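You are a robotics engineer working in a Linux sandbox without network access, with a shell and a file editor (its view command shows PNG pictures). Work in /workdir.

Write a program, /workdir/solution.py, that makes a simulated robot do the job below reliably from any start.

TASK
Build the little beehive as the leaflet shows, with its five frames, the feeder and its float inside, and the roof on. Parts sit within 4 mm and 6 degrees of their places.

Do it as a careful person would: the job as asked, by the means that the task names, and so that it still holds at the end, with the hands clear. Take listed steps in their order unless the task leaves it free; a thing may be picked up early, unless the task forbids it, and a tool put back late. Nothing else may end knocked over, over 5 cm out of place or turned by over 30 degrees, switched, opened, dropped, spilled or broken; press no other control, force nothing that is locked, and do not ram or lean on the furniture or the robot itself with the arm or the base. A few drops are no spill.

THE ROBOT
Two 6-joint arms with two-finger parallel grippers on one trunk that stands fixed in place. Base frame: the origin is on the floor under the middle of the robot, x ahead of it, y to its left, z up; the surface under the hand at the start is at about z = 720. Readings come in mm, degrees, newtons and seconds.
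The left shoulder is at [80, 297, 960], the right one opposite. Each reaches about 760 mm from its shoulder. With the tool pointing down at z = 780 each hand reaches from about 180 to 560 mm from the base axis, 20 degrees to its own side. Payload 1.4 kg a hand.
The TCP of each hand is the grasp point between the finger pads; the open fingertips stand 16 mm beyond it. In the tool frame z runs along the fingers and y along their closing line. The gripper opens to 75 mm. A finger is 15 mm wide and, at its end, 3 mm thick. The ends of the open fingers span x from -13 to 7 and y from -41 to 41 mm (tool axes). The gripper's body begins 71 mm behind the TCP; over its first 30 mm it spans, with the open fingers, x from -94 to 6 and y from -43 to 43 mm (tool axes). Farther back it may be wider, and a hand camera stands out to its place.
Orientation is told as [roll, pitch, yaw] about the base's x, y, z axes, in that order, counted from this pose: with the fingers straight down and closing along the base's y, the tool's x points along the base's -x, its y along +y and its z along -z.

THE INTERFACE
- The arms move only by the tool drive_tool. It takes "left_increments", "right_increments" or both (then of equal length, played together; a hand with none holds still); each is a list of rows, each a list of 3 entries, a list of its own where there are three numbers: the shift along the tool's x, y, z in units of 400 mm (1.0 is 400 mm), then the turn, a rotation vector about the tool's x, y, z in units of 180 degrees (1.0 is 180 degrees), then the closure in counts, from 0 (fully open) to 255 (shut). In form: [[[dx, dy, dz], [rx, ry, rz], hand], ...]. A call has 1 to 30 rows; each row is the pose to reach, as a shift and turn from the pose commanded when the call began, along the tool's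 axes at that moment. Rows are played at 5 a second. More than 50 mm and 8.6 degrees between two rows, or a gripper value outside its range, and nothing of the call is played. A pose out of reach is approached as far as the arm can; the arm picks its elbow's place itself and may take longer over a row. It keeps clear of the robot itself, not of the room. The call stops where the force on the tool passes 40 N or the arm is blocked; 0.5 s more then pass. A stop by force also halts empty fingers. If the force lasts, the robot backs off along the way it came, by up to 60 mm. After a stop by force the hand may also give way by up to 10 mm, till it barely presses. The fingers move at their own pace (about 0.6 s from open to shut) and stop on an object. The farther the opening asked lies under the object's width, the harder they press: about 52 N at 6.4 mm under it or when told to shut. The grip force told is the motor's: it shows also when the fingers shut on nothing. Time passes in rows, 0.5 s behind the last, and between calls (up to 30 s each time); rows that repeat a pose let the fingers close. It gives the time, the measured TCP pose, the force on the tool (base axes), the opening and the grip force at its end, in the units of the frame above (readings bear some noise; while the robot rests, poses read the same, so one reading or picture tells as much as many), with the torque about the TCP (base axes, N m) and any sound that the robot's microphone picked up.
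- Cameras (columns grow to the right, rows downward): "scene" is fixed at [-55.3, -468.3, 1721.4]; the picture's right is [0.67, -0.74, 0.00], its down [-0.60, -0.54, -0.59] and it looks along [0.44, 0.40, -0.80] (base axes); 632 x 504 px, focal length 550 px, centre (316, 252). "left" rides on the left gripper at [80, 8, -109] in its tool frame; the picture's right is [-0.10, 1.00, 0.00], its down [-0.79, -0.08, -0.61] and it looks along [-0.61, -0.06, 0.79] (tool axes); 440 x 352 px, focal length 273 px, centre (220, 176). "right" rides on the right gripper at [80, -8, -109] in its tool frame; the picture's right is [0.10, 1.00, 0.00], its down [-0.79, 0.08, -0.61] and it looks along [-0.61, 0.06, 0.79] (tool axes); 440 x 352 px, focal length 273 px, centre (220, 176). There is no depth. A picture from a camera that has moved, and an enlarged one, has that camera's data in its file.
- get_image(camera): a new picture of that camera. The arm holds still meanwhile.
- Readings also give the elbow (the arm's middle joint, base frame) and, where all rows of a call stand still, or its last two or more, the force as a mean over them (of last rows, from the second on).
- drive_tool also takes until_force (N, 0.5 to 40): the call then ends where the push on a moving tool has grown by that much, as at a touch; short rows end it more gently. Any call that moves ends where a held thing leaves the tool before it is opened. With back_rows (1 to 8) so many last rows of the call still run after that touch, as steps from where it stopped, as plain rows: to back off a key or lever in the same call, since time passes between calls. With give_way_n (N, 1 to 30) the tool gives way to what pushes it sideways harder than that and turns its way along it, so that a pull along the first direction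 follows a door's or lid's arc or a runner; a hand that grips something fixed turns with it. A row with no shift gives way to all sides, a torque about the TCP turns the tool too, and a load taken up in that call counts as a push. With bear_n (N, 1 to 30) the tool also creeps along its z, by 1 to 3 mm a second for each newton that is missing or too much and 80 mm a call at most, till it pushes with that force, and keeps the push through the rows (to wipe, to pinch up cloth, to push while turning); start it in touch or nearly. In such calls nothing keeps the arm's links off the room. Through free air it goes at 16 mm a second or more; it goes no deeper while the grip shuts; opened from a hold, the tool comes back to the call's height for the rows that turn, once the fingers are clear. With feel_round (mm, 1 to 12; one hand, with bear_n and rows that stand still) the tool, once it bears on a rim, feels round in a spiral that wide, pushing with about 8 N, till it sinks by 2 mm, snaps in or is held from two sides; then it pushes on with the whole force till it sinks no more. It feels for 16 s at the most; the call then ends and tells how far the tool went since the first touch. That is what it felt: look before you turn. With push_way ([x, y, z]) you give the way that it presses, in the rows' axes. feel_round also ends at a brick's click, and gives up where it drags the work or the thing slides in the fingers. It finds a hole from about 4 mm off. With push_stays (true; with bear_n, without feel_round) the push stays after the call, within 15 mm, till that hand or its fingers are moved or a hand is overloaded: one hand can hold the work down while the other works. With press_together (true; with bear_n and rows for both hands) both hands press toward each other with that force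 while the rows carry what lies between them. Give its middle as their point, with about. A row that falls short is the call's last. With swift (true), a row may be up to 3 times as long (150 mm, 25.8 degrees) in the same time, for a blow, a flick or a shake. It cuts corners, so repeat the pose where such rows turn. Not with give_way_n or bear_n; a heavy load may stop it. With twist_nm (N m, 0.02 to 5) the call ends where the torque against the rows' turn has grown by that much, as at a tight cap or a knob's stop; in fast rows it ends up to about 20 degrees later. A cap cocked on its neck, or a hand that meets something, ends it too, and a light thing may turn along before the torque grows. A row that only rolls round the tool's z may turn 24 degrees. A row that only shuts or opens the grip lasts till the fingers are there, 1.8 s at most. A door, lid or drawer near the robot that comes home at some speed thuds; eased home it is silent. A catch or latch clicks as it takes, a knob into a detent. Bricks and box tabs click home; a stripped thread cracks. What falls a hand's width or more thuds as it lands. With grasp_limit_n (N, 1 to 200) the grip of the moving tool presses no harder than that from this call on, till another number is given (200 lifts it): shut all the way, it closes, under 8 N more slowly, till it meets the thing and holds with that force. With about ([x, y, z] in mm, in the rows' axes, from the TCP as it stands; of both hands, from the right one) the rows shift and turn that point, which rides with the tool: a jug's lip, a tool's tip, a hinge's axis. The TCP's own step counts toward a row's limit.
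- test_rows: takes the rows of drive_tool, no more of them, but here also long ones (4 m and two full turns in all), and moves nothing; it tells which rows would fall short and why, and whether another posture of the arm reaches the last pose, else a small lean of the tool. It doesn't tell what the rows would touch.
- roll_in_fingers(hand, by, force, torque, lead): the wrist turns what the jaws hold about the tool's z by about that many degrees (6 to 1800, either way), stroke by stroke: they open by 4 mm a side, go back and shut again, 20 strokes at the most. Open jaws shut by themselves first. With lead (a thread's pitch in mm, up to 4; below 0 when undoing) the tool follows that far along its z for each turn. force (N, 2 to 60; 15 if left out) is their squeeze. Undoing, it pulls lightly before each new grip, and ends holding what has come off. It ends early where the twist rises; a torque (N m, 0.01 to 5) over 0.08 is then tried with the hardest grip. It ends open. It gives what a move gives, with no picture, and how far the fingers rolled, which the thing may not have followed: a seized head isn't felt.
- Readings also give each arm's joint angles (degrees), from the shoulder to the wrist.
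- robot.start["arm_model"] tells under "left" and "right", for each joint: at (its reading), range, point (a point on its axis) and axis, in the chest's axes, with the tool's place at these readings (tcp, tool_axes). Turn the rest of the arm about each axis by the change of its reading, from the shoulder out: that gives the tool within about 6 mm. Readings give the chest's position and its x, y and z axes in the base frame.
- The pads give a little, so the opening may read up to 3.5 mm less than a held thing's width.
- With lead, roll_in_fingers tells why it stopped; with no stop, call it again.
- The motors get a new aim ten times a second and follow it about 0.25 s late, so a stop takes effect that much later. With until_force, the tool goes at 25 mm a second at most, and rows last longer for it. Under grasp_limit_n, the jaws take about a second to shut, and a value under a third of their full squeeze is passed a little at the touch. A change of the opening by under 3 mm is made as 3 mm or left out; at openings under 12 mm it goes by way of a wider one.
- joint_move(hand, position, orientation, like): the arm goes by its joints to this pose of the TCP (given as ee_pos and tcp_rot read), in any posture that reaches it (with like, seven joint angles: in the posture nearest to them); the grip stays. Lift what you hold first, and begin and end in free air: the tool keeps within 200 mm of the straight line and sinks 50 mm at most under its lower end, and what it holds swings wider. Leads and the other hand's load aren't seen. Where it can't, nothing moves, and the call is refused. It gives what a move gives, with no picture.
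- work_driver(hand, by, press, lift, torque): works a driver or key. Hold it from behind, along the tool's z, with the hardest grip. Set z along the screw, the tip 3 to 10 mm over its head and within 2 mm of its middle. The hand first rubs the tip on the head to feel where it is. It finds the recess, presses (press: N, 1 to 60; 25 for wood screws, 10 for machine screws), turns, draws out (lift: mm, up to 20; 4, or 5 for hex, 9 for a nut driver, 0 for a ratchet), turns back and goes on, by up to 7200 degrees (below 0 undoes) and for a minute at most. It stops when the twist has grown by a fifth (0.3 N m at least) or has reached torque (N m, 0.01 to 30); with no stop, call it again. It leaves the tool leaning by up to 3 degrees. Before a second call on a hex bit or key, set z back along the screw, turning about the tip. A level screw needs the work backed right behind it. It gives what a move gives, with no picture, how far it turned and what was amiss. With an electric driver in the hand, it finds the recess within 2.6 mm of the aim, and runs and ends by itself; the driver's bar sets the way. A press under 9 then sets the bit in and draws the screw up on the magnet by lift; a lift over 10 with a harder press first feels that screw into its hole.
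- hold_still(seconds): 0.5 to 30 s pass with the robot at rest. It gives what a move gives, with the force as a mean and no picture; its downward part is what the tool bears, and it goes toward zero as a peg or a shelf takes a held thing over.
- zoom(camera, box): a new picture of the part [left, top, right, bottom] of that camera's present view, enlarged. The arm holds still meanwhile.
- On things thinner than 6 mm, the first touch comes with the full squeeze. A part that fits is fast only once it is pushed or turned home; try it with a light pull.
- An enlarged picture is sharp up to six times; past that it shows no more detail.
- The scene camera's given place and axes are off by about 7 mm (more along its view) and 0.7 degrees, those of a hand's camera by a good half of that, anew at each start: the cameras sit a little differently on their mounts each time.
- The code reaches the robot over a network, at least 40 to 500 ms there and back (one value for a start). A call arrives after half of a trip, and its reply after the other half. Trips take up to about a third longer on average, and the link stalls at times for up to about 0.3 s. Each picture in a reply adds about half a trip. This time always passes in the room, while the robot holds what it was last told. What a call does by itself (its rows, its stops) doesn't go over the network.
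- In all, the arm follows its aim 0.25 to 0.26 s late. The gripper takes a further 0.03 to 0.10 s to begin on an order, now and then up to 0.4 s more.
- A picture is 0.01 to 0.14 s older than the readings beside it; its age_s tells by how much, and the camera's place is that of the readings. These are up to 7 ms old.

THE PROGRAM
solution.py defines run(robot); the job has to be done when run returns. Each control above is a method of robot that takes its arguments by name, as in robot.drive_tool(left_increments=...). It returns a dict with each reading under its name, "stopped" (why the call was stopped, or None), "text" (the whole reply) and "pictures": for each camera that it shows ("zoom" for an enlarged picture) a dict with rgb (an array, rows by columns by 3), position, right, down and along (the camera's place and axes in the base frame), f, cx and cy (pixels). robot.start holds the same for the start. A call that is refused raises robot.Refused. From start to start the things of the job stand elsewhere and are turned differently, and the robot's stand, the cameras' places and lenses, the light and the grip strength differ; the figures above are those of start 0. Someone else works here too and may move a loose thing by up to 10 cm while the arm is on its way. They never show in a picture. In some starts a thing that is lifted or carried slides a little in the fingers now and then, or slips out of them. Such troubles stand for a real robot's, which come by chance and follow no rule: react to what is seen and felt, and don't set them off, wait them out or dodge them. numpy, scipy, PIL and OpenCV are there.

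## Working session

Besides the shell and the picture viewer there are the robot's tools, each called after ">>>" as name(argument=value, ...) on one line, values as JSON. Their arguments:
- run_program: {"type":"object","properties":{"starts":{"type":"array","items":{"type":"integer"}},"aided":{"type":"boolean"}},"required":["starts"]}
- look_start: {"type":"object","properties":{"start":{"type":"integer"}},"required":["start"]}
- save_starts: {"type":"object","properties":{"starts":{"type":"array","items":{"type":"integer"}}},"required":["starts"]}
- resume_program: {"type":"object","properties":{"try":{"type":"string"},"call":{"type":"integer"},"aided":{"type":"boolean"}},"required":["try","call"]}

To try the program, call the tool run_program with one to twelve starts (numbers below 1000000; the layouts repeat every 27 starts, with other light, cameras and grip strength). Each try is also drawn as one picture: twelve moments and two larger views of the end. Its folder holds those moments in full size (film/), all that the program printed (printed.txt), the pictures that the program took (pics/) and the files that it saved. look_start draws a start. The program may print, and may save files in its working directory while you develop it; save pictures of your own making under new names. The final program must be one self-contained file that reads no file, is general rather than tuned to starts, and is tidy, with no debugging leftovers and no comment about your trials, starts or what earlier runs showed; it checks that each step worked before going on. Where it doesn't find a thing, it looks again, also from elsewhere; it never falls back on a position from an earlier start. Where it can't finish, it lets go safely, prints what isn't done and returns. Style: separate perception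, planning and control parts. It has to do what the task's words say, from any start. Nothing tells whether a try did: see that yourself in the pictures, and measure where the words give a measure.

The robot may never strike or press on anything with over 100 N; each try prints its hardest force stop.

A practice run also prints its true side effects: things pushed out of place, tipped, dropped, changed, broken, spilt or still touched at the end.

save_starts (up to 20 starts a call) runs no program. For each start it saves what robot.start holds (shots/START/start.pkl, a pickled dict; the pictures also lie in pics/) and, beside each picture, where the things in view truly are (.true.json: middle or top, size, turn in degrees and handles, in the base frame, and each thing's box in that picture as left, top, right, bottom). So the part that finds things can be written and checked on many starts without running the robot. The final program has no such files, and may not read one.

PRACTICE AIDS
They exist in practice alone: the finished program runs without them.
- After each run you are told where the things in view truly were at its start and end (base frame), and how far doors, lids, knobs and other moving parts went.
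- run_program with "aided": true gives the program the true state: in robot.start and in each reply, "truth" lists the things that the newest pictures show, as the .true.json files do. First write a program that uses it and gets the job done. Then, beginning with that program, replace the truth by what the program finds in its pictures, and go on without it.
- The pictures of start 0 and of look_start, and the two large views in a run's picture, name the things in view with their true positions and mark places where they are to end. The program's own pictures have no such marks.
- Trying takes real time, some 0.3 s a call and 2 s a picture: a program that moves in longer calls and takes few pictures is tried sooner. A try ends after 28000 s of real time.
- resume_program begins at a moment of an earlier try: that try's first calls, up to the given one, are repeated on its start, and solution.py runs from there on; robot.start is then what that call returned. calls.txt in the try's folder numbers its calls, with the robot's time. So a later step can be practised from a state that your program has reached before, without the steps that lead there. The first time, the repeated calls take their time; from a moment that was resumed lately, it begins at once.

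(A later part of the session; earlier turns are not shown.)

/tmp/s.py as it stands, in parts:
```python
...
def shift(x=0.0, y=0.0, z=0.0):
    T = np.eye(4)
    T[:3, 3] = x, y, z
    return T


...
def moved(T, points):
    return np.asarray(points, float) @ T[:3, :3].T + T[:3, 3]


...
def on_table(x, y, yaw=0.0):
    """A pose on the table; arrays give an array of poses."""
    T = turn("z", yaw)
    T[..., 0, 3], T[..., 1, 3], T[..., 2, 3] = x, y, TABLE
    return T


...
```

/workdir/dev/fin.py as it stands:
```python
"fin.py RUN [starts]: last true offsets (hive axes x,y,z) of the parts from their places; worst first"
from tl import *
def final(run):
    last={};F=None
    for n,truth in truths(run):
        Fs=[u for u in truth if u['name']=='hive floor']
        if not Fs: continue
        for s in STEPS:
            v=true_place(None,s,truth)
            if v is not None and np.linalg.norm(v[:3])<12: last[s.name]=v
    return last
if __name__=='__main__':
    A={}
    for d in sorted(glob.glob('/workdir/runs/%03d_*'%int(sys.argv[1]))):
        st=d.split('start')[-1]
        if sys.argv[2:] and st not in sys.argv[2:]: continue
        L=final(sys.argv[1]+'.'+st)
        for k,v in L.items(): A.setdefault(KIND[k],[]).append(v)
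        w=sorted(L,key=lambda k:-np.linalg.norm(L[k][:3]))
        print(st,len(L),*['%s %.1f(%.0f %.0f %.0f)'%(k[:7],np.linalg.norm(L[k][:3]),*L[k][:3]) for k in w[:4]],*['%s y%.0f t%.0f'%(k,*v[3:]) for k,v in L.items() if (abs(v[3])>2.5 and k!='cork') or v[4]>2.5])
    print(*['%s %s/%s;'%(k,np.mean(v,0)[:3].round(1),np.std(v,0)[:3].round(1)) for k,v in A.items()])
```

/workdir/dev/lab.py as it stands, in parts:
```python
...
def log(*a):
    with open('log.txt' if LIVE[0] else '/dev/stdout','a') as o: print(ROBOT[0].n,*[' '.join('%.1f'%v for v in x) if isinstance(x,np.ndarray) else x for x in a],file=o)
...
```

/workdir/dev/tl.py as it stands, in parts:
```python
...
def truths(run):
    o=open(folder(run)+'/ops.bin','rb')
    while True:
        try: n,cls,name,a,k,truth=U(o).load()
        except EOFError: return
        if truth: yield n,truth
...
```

```bash
cd /workdir/runs; grep "runner\|lean" 059_start313/log.txt | cut -c1-150; echo; sed -n '/^491 /,/^630 /p' 059_start314/log.txt | grep -v "align\|pushed\|down" | cut -c1-190; cat ../dev/tl.py
```

```text
67 survey floor 10/-0; wall rack 10/0; runner rack 9/-0; frame rack 10/-0; crown board 9/0; entrance block 10/-0; float 9/-0;
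288 == runner 1 t=1058
288 plan runner 1 left 6
295 reach runner 1 -0.1 0.9 0.3 -0.1 0.1 0.1
322 choose runner 1 0.85/447 0.85/442
322 TRUE runner 1 -0.2 -1.6 0.1 0.0 6.0
322 == runner 2 t=1194
322 plan runner 2 left 6
329 reach runner 2 -0.6 0.6 -0.3 0.1 -0.2 -0.0
359 choose runner 2 0.72/228 0.66/247
359 TRUE runner 2 0.5 0.8 0.1 0.0 0.0
362 choose runner 1 0.86/406 0.86/407
362 lean runner 1 1.1
365 choose runner 2 0.65/263 0.71/245
365 lean runner 2 3.2
372 reach runner 2 -0.5 -0.4 -0.6 -0.9 0.1 -0.0
375 choose runner 2 0.69/86 0.51/102
375 lean runner 2 0.5
658 choose runner 1 0.86/305 0.85/310
658 lean runner 1 0.6
661 choose runner 2 0.82/175 0.80/182
661 lean runner 2 4.6

491 !! stopped in row 4 (right hand): the held thing left the tool; the commanded pose is now the measured one []
491 PRINT the frame 3 has slipped out of the fingers
495 choose frame 3 0.36/433 0.35/420 0.35/414
495 NOTE refound frame 3 True None 451.4 -242.9 885.2 -0.6 0.6 2.7
505 choose frame 3 0.63/435 0.60/449 0.62/421 0.72/482 0.53/493 0.45/494 0.73/481 0.47/530 0.52/451 0.73/478 0.13/366 0.13/367 0.13/94 0.13/85
505 choose frame 4 0.40/206 0.15/308 0.79/285
505 NOTE traced frame 3 437.6 -267.7 779.9 tilt 30
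505 NOTE rescue frame 3 left 7.5 25.5 70.1 -14.1 89.2 15.7 -119.3 -119.3
513 reach frame 3 0.6 2.1 0.7 -0.9 0.2 0.2
515 reach frame 3 -0.2 0.9 -1.7 -0.5 0.3 0.1
517 reach frame 3 0.0 0.3 -0.5 0.0 0.3 0.0
522 in hand 6.8 0.1 -0.4 -0.4 -0.1 -0.6 0.1
522 NOTE hand over left 332.4 164.2 958.8 9.3 97.7 -121.4 -27.0 -0.0 99.0 180.0 -0.0 -0.0
531 reach frame 3 1.2 -1.1 -1.5 0.1 0.1 0.2
533 reach frame 3 0.6 -1.2 0.6 0.0 0.2 0.2
537 in hand 12.9 1.3 0.1 0.7 -0.1 -0.3 -0.2
540 watch left 0.56 best 0.56 scene 1.02
555 plan frame 3 right 15
556 watch left 0.62 best 0.59 scene 1.51
562 reach frame 3 -0.6 0.0 -0.4 0.2 0.0 0.2
565 in hand 12.9 -1.0 0.1 -0.3 0.2 0.2 0.1
598 choose frame 3 0.84/301 0.84/298
598 placed -0.5 0.5 0.2 0.3 0.2 -0.2
598 TRUE frame 3 -0.3 0.3 0.3 0.0 0.0
598 == frame 4 t=2234
598 plan frame 4 right 7
599 watch left 0.73 best 0.62 scene 1.24
605 PRINT the right hand can't get at the frame 4
615 choose frame 4 0.86/368 0.77/325 0.77/329 0.86/372 0.76/327 0.78/323 0.58/396 0.76/334 0.83/375 0.44/431 0.85/367 0.86/370 0.41/36 0.26/39
615 NOTE traced frame 4 453.6 -290.4 774.1 tilt 0
615 plan frame 4 right 5
616 watch left 0.66 best 0.66 scene 1.30
622 reach frame 4 -1.6 0.0 0.4 -0.2 0.1 0.2
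625 in hand 12.9 -1.6 -0.0 0.3 -0.1 0.5 0.0
649 choose frame 4 0.83/302 0.84/299
649 placed 0.5 -1.1 0.2 -0.6 -0.0 -0.6
649 TRUE frame 4 -0.6 0.1 0.3 -1.0 0.0
649 == frame 5 t=2463
649 plan frame 5 right 7
649 watch left 0.77 best 0.61 scene 1.11
655 reach frame 5 0.3 2.0 0.4 0.1 -0.1 -0.1
657 reach frame 5 -0.1 1.3 0.8 0.1 0.0 -0.1
659 !! stopped in row 9 (right hand): the held thing left the tool; the commanded pose is now the measured one []
659 PRINT the frame 5 has slipped out of the fingers
663 choose frame 5 0.84/447 0.84/447 0.84/444
663 NOTE refound frame 5 False frame rack 0.6 -160.9 7.4 -0.1 0.1 -0.2
663 plan frame 5 right 7
663 watch left 0.76 best 0.61 scene 1.11
669 reach frame 5 -0.1 -0.2 -1.2 0.2 0.1 0.1
672 in hand 12.9 0.8 0.1 -0.4 0.5 0.4 -0.1
696 choose frame 5 0.85/261 0.85/262
696 placed 1.1 -1.1 0.0 -0.5 -0.2 -0.6
696 TRUE frame 5 -0.5 0.9 0.3 -1.0 0.0
696 == feeder t=2616
696 plan feeder right 7
696 watch left 0.69 best 0.55 scene 1.30
702 reach feeder 0.8 -0.5 0.6 -0.2 0.2 0.2
705 in hand 21.3 1.0 -0.1 0.6 0.1 0.5 -0.1
738 choose feeder 0.68/404 0.67/407
738 placed -0.4 -0.7 0.3 -0.0 -0.0 -0.5
738 TRUE feeder 0.2 0.4 0.2 -1.0 0.0
738 == float t=2753
738 plan float right 28
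738 watch left 0.79 best 0.60 scene 0.97
745 reach float 0.0 0.1 -0.3 0.1 0.2 0.3
748 in hand 11.0 -0.7 0.1 -0.1 0.0 0.0 -0.0
762 !!  ['heard: thud']
765 choose float 0.00/49 0.01/239
771 choose float 0.00/0 0.13/87
771 placed -0.6 0.4 1.4 0.2 0.1 -0.5
771 TRUE float -1.1 -0.2 -0.0 -1.0 0.0
771 == crown board t=2859
771 site 1 344.5 34.2 19.8 []
771 plan crown board left 12
773 watch right 0.37 best 0.36 scene 1.39
779 reach crown board -0.0 -2.2 -0.1 0.4 -0.1 0.2
781 reach crown board 0.3 -0.0 -0.7 0.2 -0.1 0.1
784 in hand 13.3 0.9 -0.1 -0.0 0.2 -0.0 0.0
802 choose crown board 0.88/995 0.88/995
802 placed -0.3 -0.4 0.3 0.0 -0.1 -0.1
802 TRUE crown board -0.4 0.2 0.3 0.0 0.0
802 == cork t=2954
802 plan cork right 29
804 watch left 1.13 best 1.09 scene 2.47
810 reach cork -0.0 -0.3 1.4 -0.2 0.1 -0.4
813 in hand 31.5 1.4 -0.1 0.8 0.1 1.8 -0.0
846 choose cork 0.91/87 0.90/84
846 placed -0.6 0.5 -0.7 0.4 -0.3 -0.2
846 TRUE cork None
846 == roof t=3068
846 plan roof right 7
846 watch left 0.42 best 0.33 scene 1.30
852 reach roof 0.3 2.0 -1.0 -0.4 -0.3 -0.4
854 reach roof 0.1 1.0 0.3 -0.5 -0.1 -0.3
857 in hand 17.9 -0.2 -0.1 0.5 -0.5 0.0 -0.3
896 choose roof 0.87/665 0.87/663
896 placed -0.6 1.2 -0.4 -0.1 -0.2 -0.2
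896 TRUE roof None
"tl.py RUN word [first last] [base]: true poses (hive axes) of things whose name has the word, when they change"
from lab import *
class U(pickle.Unpickler):
    def persistent_load(s,p): return None
def truths(run):
    o=open(folder(run)+'/ops.bin','rb')
    while True:
        try: n,cls,name,a,k,truth=U(o).load()
        except EOFError: return
        if truth: yield n,truth
if __name__=='__main__':
  for run in sys.argv[1].split(','):
    lim=[int(x) for x in sys.argv[3:] if x.isdigit()] or [0,10**9];last=[];F=None;out=[];base='base' in sys.argv
    for n,truth in truths(run):
        F=([u for u in truth if u['name']=='hive floor'] or [F])[0]
        if not lim[0]<=n<=lim[1] or F is None: continue
        T=np.eye(4) if base else on_table(*F['centre'][:2],F['yaw'])@shift(0,19.1,0)
        for u in truth:
            p=moved(inv(T),u['centre'])
            if sys.argv[2] in u['name'] and (base or np.abs(p[:2]).max()<200):
                v=np.r_[p,(u['yaw']-(0 if base else F['yaw'])+90)%180-90,u['tilt']];near=[k for k,w in enumerate(last) if np.linalg.norm(w[:3]-p)<12]
                if near and np.abs(last[near[0]]-v).max()<1.6: continue
                if near: last[near[0]]=v
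                else: last.append(v)
                out.append('%d:(%.0f %.0f %.0f y%.0f t%.0f)'%(n,*v))
    print(run,*out)
```

```bash
cd /workdir/dev; export OMP_NUM_THREADS=1; python3 tl.py 59.313 runner 300 900; python3 tl.py 59.313 wall 200 900; grep "^\(59[89]\|60[0-9]\) " ../runs/059_start314/looks.txt | cut -c1-200; python3 tl.py 59.314 comb 480 620 base; for r in 41 44 46 50 52 55; do python3 fin.py $r | grep -o "^[0-9]* \|runner [12] y[-0-9]* t[4-9]" | tr '\n' ' '; echo; done
```

```text
59.313 303:(-3 63 152 y1 t1) 306:(-0 64 122 y0 t0) 309:(-0 64 114 y0 t2) 312:(1 62 120 y0 t1) 315:(-0 64 122 y0 t0) 318:(-0 63 112 y0 t0) 322:(-0 63 108 y0 t6) 337:(-1 -62 152 y1 t1) 340:(1 -63 121 y0 t1) 343:(3 -64 113 y0 t3) 346:(3 -64 120 y0 t1) 355:(1 -63 112 y0 t0) 359:(1 -63 108 y0 t0) 359:(-1 65 108 y0 t0) 412:(1 -62 108 y0 t6)
59.313 200:(-107 -0 72 y0 t0) 200:(105 2 72 y1 t0) 200:(1 70 79 y0 t0) 203:(1 70 77 y0 t0) 206:(-0 70 74 y0 t0) 209:(-2 70 76 y0 t0) 212:(-1 71 73 y0 t0) 231:(-0 -69 192 y0 t1) 234:(-1 -70 188 y1 t1) 237:(-0 -69 190 y1 t0) 240:(-0 -69 180 y1 t0) 243:(1 -69 78 y0 t0) 246:(1 -70 73 y0 t0) 246:(-1 69 72 y0 t0)
598 scene camera 1193 wall rack:0.90/48 back wall:0.82/140 front wall:0.86/76 end wall 1:0.91/52 end wall 2:0.88/20 runner rack:0.85/121 runner 1:0.81/80 runner 2:0.86/38 frame rack:0.91/25 frame 1:0.
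599 drive left 15 [177.4, 78.4, 1031.1] [1.3, 0.6, -0.5] 74.9  []
600 drive right 3 [336.8, 17.2, 881.2] [-2.1, -0.3, -1.2] 25.8  []
601 drive right 17 [446.8, -293.1, 867.4] [-0.5, -0.2, 2.2] 25.8  []
602 right camera 273 frame rack:0.79/47 frame 4:0.21/81 frame 5:0.70/101 feeder:0.86/133 roof:0.92/18
603 drive right 2 [444.2, -293.9, 849.0] [-1.8, -0.2, 1.2] 25.8  []
604 drive right 5 [460.0, -296.8, 833.5] [-3.5, 0.1, 13.1] 25.8  []
605 drive right 5 [461.4, -297.0, 870.7] [0.2, 0.1, -3.0] 25.8  []
606 drive left 18 [167.3, 584.7, 1119.9] [-0.4, -2.9, -3.8] 74.9  []
607 drive right 20 [164.1, -583.2, 1116.9] [0.8, -2.6, 2.9] 25.8  []
608 scene camera 921 front wall:0.79/196 end wall 1:0.89/6 end wall 2:0.88/39 runner 2:0.80/86 frame rack:0.87/130 frame 1:0.84/44 frame 2:0.87/36 frame 3:0.86/28 frame 5:0.84/139 feeder:0.88/147 floo
609 drive right 3 [163.7, -582.4, 1118.0] [-0.3, 1.6, -2.2] 74.5  []
59.314 480:(276 7 794 y20 t0) 480:(304 17 794 y20 t0) 480:(455 -252 774 y-90 t0) 480:(455 -292 774 y-90 t0) 480:(455 -332 774 y-90 t0) 490:(454 -252 812 y-90 t0) 495:(439 -270 780 y89 t29) 495:(455 -300 775 y-90 t11) 522:(437 -265 815 y89 t32) 525:(341 119 964 y-25 t75) 545:(455 -249 796 y-90 t1) 548:(455 -252 789 y-90 t1) 551:(454 -252 777 y-90 t0) 554:(454 -252 775 y-90 t0) 570:(331 26 903 y19 t0) 573:(333 27 872 y19 t0) 576:(332 28 862 y20 t0) 579:(333 28 807 y20 t0) 585:(331 27 805 y20 t0) 588:(332 28 808 y20 t0) 591:(331 27 799 y20 t0) 594:(332 27 795 y19 t0) 608:(455 -292 774 y-90 t0)

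135  136  137  138  139  runner 1 y0 t4 140  141  143  144  runner 1 y0 t4 145  runner 1 y0 t4 147  148  
162  163  164  165  166  167  168  169  170  172  173  175  
168  170  172  193  194  196  198  202  216  217  218  219  
225  226  227  228  229  243  runner 2 y0 t4 244  245  246  247  248  249  
126  153  180  45  72  99  Traceback (most recent call last):
  File "/workdir/dev/fin.py", line 17, in <module>
    L=final(sys.argv[1]+'.'+st)
  File "/workdir/dev/fin.py", line 5, in final
    for n,truth in truths(run):
                   ~~~~~~^^^^^
  File "/workdir/dev/tl.py", line 6, in truths
    o=open(folder(run)+'/ops.bin','rb')
FileNotFoundError: [Errno 2] No such file or directory: '/workdir/runs/041_start108/ops.bin'
```

```bash
cd /workdir/dev; export OMP_NUM_THREADS=1; cat > /tmp/lean.py <<'EOF'
import sys;sys.path.insert(0,'/workdir/dev')
from tl import *
for d in sorted(glob.glob('/workdir/runs/0[45]*/ops.bin')):
    d=d[:-8];run=d.split('/')[-1].replace('_start','.');L=[l.split() for l in open(d+'/log.txt') if ' == ' in l]
    marks=[(int(w[0]),' '.join(w[2:-1])) for w in L];t0=[n for n,m in marks if m=='frame 1']
    if not t0 or len(marks)<15: continue
    last={1:0,-1:0};out=[];F=None
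    for n,truth in truths(run):
        F=([u for u in truth if u['name']=='hive floor'] or [F])[0]
        if n<t0[0] or F is None: continue
        T=on_table(*F['centre'][:2],F['yaw'])@shift(0,19.1,0)
        for u in truth:
            p=moved(inv(T),u['centre'])
            if 'runner' in u['name'] and abs(p[2]-108)<3 and abs(p[1])<80:
                s=int(np.sign(p[1]));t=u['tilt']
                if (t>=4)!=(last[s]>=4) or (t>=4 and t!=last[s]):
                    k=max(i for i,(m,_) in enumerate(marks) if m<n or i==0);out.append('%s+%d:r%d t%d'%(marks[k][1].replace('frame ','f'),n-marks[k][0],1+(s<0),t))
                last[s]=t
    if out: print(run,'; '.join(out),'END',last)
EOF
python3 /tmp/lean.py
```

```text
044.136 runner 2+32:r1 t6; f1+13:r1 t0; f4+36:r1 t4; f4+40:r1 t1; feeder+45:r1 t4; feeder+49:r1 t1 END {1: 0, -1: 0}
044.137 runner 2+39:r2 t6; runner 2+39:r1 t5; f1+13:r1 t0; f1+24:r2 t0 END {1: 0, -1: 0}
044.138 runner 2+33:r2 t5; f1+16:r2 t0; f1+62:r2 t4; f1+62:r2 t3; f2+40:r2 t4; f2+44:r2 t1; f3+40:r2 t4; f3+44:r2 t1 END {1: 0, -1: 0}
044.139 runner 2+25:r2 t6; f1+16:r2 t0; f1+53:r2 t5; f1+57:r2 t0; f2+29:r2 t5; f2+33:r2 t0; f2+33:r1 t4; f3+35:r2 t5; f3+35:r1 t0; f3+39:r2 t0; f3+39:r1 t4; f4+34:r1 t3; f4+38:r1 t4; f5+38:r1 t3; cork+26:r1 t4 END {1: 4, -1: 0}
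044.140 f3+29:r2 t4; f3+33:r2 t0 END {1: 0, -1: 0}
044.143 runner 2+25:r2 t6; f1+16:r2 t0; f1+46:r2 t5; f1+50:r2 t0; f3+32:r2 t4; f3+36:r2 t0 END {1: 1, -1: 0}
044.144 runner 2+25:r2 t6; f1+17:r2 t0; f1+51:r2 t5; f1+55:r2 t0; f1+55:r1 t5; f2+33:r2 t5; f2+33:r1 t1; f2+37:r2 t0; f2+37:r1 t5; f3+34:r2 t5; f3+34:r1 t1; f3+38:r2 t0; f3+38:r1 t4; feeder+35:r1 t3; feeder+39:r1 t4 END {1: 4, -1: 0}
044.145 runner 2+27:r2 t5; runner 2+27:r1 t6; f1+25:r1 t0; f1+38:r2 t0; f1+82:r1 t5; f4+46:r1 t2; f5+26:r2 t4; f5+29:r2 t3; feeder+51:r1 t5; feeder+55:r1 t3; crown board+35:r1 t4 END {1: 4, -1: 0}
044.147 runner 2+24:r2 t6; f1+16:r2 t0 END {1: 0, -1: 0}
044.148 f1+42:r2 t4; f1+46:r2 t3; f2+30:r2 t5; f3+40:r2 t4; f4+31:r2 t0; f4+34:r2 t4; f4+38:r2 t2 END {1: 0, -1: 1}
046.162 f5+45:r1 t4; f5+49:r1 t0 END {1: 0, -1: 0}
046.164 runner 2+30:r2 t6; runner 2+30:r1 t6; f1+17:r1 t0; f1+30:r2 t0; f3+33:r2 t4; f3+37:r2 t0 END {1: 0, -1: 0}
046.165 runner 2+35:r1 t5; f1+15:r1 t0; f3+29:r2 t4; f3+33:r2 t1 END {1: 0, -1: 0}
046.166 runner 2+28:r2 t6; runner 2+28:r1 t5; f1+15:r1 t0; f1+28:r2 t0; f1+62:r2 t5; f1+66:r2 t0; f1+66:r1 t4; f2+32:r1 t0; f2+35:r2 t6; f2+39:r2 t0; f3+39:r2 t5; f3+43:r2 t3; f5+38:r2 t4; f5+42:r2 t0; cork+23:r1 t4; cork+36:r1 t3 END {1: 3, -1: 0}
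046.167 runner 2+24:r2 t6; f1+16:r2 t0 END {1: 0, -1: 0}
046.168 runner 2+24:r2 t6; f1+18:r2 t0; f1+51:r2 t4; f1+55:r2 t2; f2+33:r2 t5; f2+37:r2 t0; f3+31:r2 t4; f3+35:r2 t3; f4+32:r2 t4; f4+36:r2 t2; f5+36:r2 t4; f5+40:r2 t0; feeder+37:r1 t4; feeder+41:r1 t3 END {1: 3, -1: 0}
046.169 runner 2+24:r2 t6; f1+16:r2 t0 END {1: 2, -1: 0}
046.170 runner 2+25:r2 t6; f1+16:r2 t0; f1+48:r2 t6; f1+52:r2 t4; f2+43:r2 t5; f2+47:r2 t1; f4+35:r2 t4; f4+39:r2 t0 END {1: 0, -1: 2}
046.173 runner 2+25:r2 t6; f1+18:r2 t0; f1+52:r2 t5; f1+56:r2 t0; f2+32:r2 t5; f2+36:r2 t0 END {1: 3, -1: 0}
046.175 f1+47:r2 t4; f1+51:r2 t3; f2+35:r2 t5; f2+39:r2 t1; f3+42:r2 t4; f3+46:r2 t0; f4+29:r2 t4; f4+33:r2 t1 END {1: 0, -1: 0}
050.168 f4+34:r2 t4; f4+38:r2 t0; f5+54:r2 t4; f5+58:r2 t0 END {1: 0, -1: 0}
050.170 runner 2+25:r2 t6; f1+16:r2 t0; f1+52:r2 t5; f1+56:r2 t2; f2+43:r2 t5; f2+47:r2 t2 END {1: 0, -1: 1}
050.172 runner 2+24:r2 t6; f1+16:r2 t0 END {1: 1, -1: 0}
050.194 runner 2+24:r2 t6; f1+16:r2 t0 END {1: 1, -1: 0}
050.196 runner 2+36:r2 t6; f1+18:r2 t0 END {1: 1, -1: 0}
050.198 runner 2+25:r2 t6; f1+18:r2 t0; f1+49:r2 t5; f1+53:r2 t2; f2+32:r2 t5; f2+36:r2 t0; f3+33:r2 t5; f3+37:r2 t0 END {1: 3, -1: 0}
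050.202 runner 2+27:r1 t6; f1+17:r1 t0; f1+53:r2 t5; f2+30:r2 t3; f2+33:r2 t6; f2+37:r2 t5; f3+27:r2 t4; f3+30:r2 t6; f3+34:r2 t5; f4+41:r2 t6; f4+45:r2 t0; f5+36:r2 t5; f5+40:r2 t3; feeder+29:r2 t4; feeder+33:r2 t3 END {1: 0, -1: 2}
050.216 runner 2+24:r1 t6; f1+13:r1 t0; f4+42:r2 t4; f4+46:r2 t0 END {1: 1, -1: 0}
050.217 runner 2+24:r2 t5; f1+16:r2 t0; f5+36:r1 t4; f5+40:r1 t0; feeder+36:r1 t4; feeder+40:r1 t0 END {1: 0, -1: 2}
050.218 runner 2+24:r1 t6; f1+13:r1 t0; f4+34:r2 t4; f4+38:r2 t0 END {1: 1, -1: 0}
050.219 f2+30:r2 t5; f2+34:r2 t0; f3+32:r2 t5; f3+36:r2 t0 END {1: 0, -1: 1}
051.193 f1+36:r2 t4; f1+40:r2 t0; f2+42:r2 t6; f2+46:r2 t3; f3+29:r2 t6; f3+33:r2 t3; f4+37:r2 t5; f4+41:r2 t4; f5+37:r2 t5; f5+41:r2 t4; feeder+44:r2 t5; feeder+48:r2 t4; crown board+25:r2 t5; cork+23:r2 t4 END {1: 0, -1: 4}
051.194 runner 2+33:r2 t5; f1+16:r2 t0 END {1: 0, -1: 0}
051.195 f1+36:r2 t4; f1+40:r2 t0; f2+35:r2 t4; f2+39:r2 t0; f4+43:r2 t4; f4+47:r2 t0; f5+34:r2 t4; f5+38:r2 t0 END {1: 0, -1: 0}
051.197 runner 2+27:r2 t6; f1+16:r2 t0; f1+49:r2 t5; f1+53:r2 t0; f1+53:r1 t4; f2+31:r1 t3 END {1: 0, -1: 0}
051.199 runner 2+35:r2 t6; f1+16:r2 t0 END {1: 0, -1: 0}
051.201 f1+47:r2 t5; f2+35:r2 t6; f2+39:r2 t4; f3+30:r2 t6; f3+34:r2 t0; f4+42:r2 t4; f4+45:r2 t3 END {1: 3, -1: 0}
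051.220 runner 2+34:r2 t6; f1+19:r2 t0; f1+53:r2 t5; f1+57:r2 t3; f2+43:r2 t4; f3+27:r2 t0; f3+30:r2 t5; f3+30:r2 t4; f3+34:r2 t0 END {1: 2, -1: 0}
051.223 runner 2+32:r2 t6; runner 2+32:r1 t6; f1+13:r1 t0; f1+30:r2 t0 END {1: 0, -1: 0}
052.225 runner 2+28:r2 t6; f1+18:r2 t0; f1+48:r2 t5; f1+52:r2 t0; f1+52:r1 t4; f2+29:r1 t3; f2+32:r2 t5; f2+36:r2 t0; f2+36:r1 t4; f3+27:r1 t3; f3+33:r2 t6; f3+37:r2 t0 END {1: 2, -1: 0}
052.226 runner 2+31:r2 t6; runner 2+31:r1 t6; f1+25:r1 t0; f1+40:r2 t0; f2+24:r1 t4; f2+27:r1 t3; f5+47:r1 t4; f5+51:r1 t1; feeder+33:r1 t4; feeder+37:r1 t1 END {1: 1, -1: 0}
052.227 f2+35:r2 t4; f2+39:r2 t0; f3+69:r2 t4; f3+73:r2 t2 END {1: 0, -1: 0}
052.228 runner 2+24:r1 t6; f1+13:r1 t0; f1+49:r2 t4; f1+53:r2 t0; f2+33:r2 t4; f2+37:r2 t3; f3+31:r2 t4; f3+35:r2 t0; f5+41:r1 t4; f5+45:r1 t0 END {1: 0, -1: 0}
052.229 runner 2+28:r2 t5; f1+16:r2 t0; f1+49:r2 t5; f1+53:r2 t4; f2+33:r2 t6; f2+37:r2 t4; f3+29:r2 t0; f3+32:r2 t5; f3+36:r2 t0; f4+39:r2 t5; f4+43:r2 t0 END {1: 0, -1: 2}
052.243 runner 2+38:r1 t6; f1+13:r1 t0; f1+54:r2 t6; f1+58:r2 t4; f2+35:r2 t5; f2+38:r2 t4; f2+41:r2 t6; f2+45:r2 t3; f3+32:r2 t5; f3+32:r2 t6; f3+36:r2 t3; f4+33:r2 t6; f4+37:r2 t3; f5+32:r2 t5; f5+35:r2 t4; f5+41:r2 t3; feeder+30:r1 t5; feeder+34:r1 t0; crown board+31:r2 t4 END {1: 0, -1: 4}
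052.245 runner 2+33:r1 t6; f1+13:r1 t0; f5+44:r2 t4; f5+48:r2 t0 END {1: 0, -1: 0}
052.246 runner 2+42:r2 t6; f1+16:r2 t0; f3+34:r2 t5; f3+38:r2 t2 END {1: 0, -1: 0}
052.247 f3+36:r2 t4; f3+40:r2 t0; f4+40:r2 t4; f4+44:r2 t0; f5+47:r2 t4; f5+51:r2 t0 END {1: 2, -1: 0}
052.248 runner 2+27:r1 t6; f1+13:r1 t0 END {1: 0, -1: 0}
052.249 runner 2+29:r1 t6; f1+13:r1 t0 END {1: 0, -1: 0}
059.312 runner 2+30:r2 t6; runner 2+30:r1 t6; f1+16:r1 t0; f1+29:r2 t4; f1+59:r2 t0; f1+62:r2 t5; f1+66:r2 t0; f1+66:r1 t4; f2+29:r1 t2; f3+35:r1 t5; f3+38:r1 t3; f3+47:r1 t5; f3+51:r1 t3; f4+33:r1 t5; f4+37:r1 t1; feeder+40:r1 t4; feeder+44:r1 t1 END {1: 0, -1: 2}
059.313 f1+53:r2 t6; f4+45:r2 t5; f5+26:r2 t6; f5+29:r2 t5; feeder+35:r2 t6; feeder+39:r2 t5; float+74:r2 t6; float+78:r2 t5; cork+36:r2 t6 END {1: 0, -1: 6}
059.316 runner 2+24:r2 t5; f1+16:r2 t0; f3+36:r2 t4; f3+40:r2 t2 END {1: 1, -1: 0}
059.317 runner 2+36:r2 t5; f1+16:r2 t0; f2+65:r1 t4; f2+69:r1 t1 END {1: 0, -1: 0}
059.318 runner 2+27:r1 t6; f1+13:r1 t0; f1+51:r2 t4; f1+55:r2 t0; f3+42:r1 t4; f3+42:r1 t5; f3+46:r1 t2; f5+29:r1 t4; f5+33:r1 t2; feeder+33:r1 t4; feeder+37:r1 t2 END {1: 2, -1: 0}
059.319 runner 2+27:r2 t6; f1+16:r2 t0; float+99:r2 t4; float+103:r2 t0 END {1: 0, -1: 0}
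059.320 runner 2+34:r2 t6; runner 2+34:r1 t6; f1+14:r1 t0; f1+25:r2 t0; f1+56:r2 t5; f1+60:r2 t0; f2+36:r2 t6; f2+40:r2 t4; f3+30:r2 t5; f3+34:r2 t0; f3+34:r1 t4; f4+30:r2 t6; f4+30:r1 t1; f4+34:r2 t3; f5+34:r2 t6; f5+38:r2 t3; feeder+42:r2 t4; feeder+45:r2 t3 END {1: 0, -1: 3}
059.42 f1+50:r2 t4; f1+54:r2 t2; f2+33:r2 t4; f2+37:r2 t0 END {1: 0, -1: 1}
059.43 runner 2+24:r2 t5; runner 2+24:r1 t6; f1+21:r1 t0; f1+42:r2 t0; f2+41:r1 t5; f2+45:r1 t0; f3+36:r1 t4; f3+40:r1 t0; f5+30:r1 t4; f5+34:r1 t2 END {1: 1, -1: 0}
059.46 f1+38:r2 t4; f1+42:r2 t2; f2+34:r2 t4; f2+38:r2 t2; f3+38:r2 t4; f3+42:r2 t0 END {1: 0, -1: 0}
```

```bash
cd /workdir; ls; ls src dev bak; wc -l src/*.py
```

```text
bak
dev
pics
runs
shots
solution.py
src
start0
tools_montage.py
v
bak:
built_029.py
built_053.py
built_056.py
dev_b
src_a
src_b
src_c
src_d
src_e
src_f
src_g
src_h
src_i
src_j
src_k
src_l
src_m
src_n
src_o
src_p
src_q

dev:
P.json
__pycache__
ba.py
build.py
chk.py
cmd.py
colstat.py
cst.py
dbg.py
drop.py
est.py
fake.py
fin.py
fine.py
fing.py
fs.py
fs2.py
fs3.py
gauge.py
geo.py
k2.py
k3.py
kfit.py
kin0.py
lab.py
meas.py
ov.py
par.sh
pgeo.py
plat.py
probe.py
probe2.py
probe3.py
probe4.py
raw.py
rec.py
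replay.py
resc.py
room.py
scan.py
sheet.py
shove.py
show.py
sol_main.py
sub.py
sum.py
t1.py
t10.py
t11.py
t12.py
t13.py
t14.py
t15.py
t16.py
t17.py
t18.py
t19.py
t2.py
t20.py
t21.py
t22.py
t23.py
t24.py
t25.py
t26.py
t27.py
t28.py
t29.py
t3.py
t30.py
t31.py
t32.py
t33.py
t34.py
t35.py
t36.py
t37.py
t38.py
t39.py
t4.py
t40.py
t41.py
t42.py
t43.py
t44.py
t45.py
t46.py
t47.py
t48.py
t5.py
t6.py
t7.py
t8.py
t9.py
tl.py
top.py
topple.py
track.py

src:
__pycache__
m1_base.py
m2_shapes.py
m3_belief.py
m4_track.py
m5_search.py
m5b_fallen.py
m6_plan.py
m7_steps.py
m8_site.py
m8b_rescue.py
m9_hand.py
ma_scout.py
mb_handle.py
mc_build.py
   164 src/m1_base.py
   231 src/m2_shapes.py
   250 src/m3_belief.py
   290 src/m4_track.py
   274 src/m5_search.py
   178 src/m5b_fallen.py
   195 src/m6_plan.py
   222 src/m7_steps.py
   232 src/m8_site.py
   126 src/m8b_rescue.py
   163 src/m9_hand.py
   144 src/ma_scout.py
   320 src/mb_handle.py
   451 src/mc_build.py
  3240 total
```

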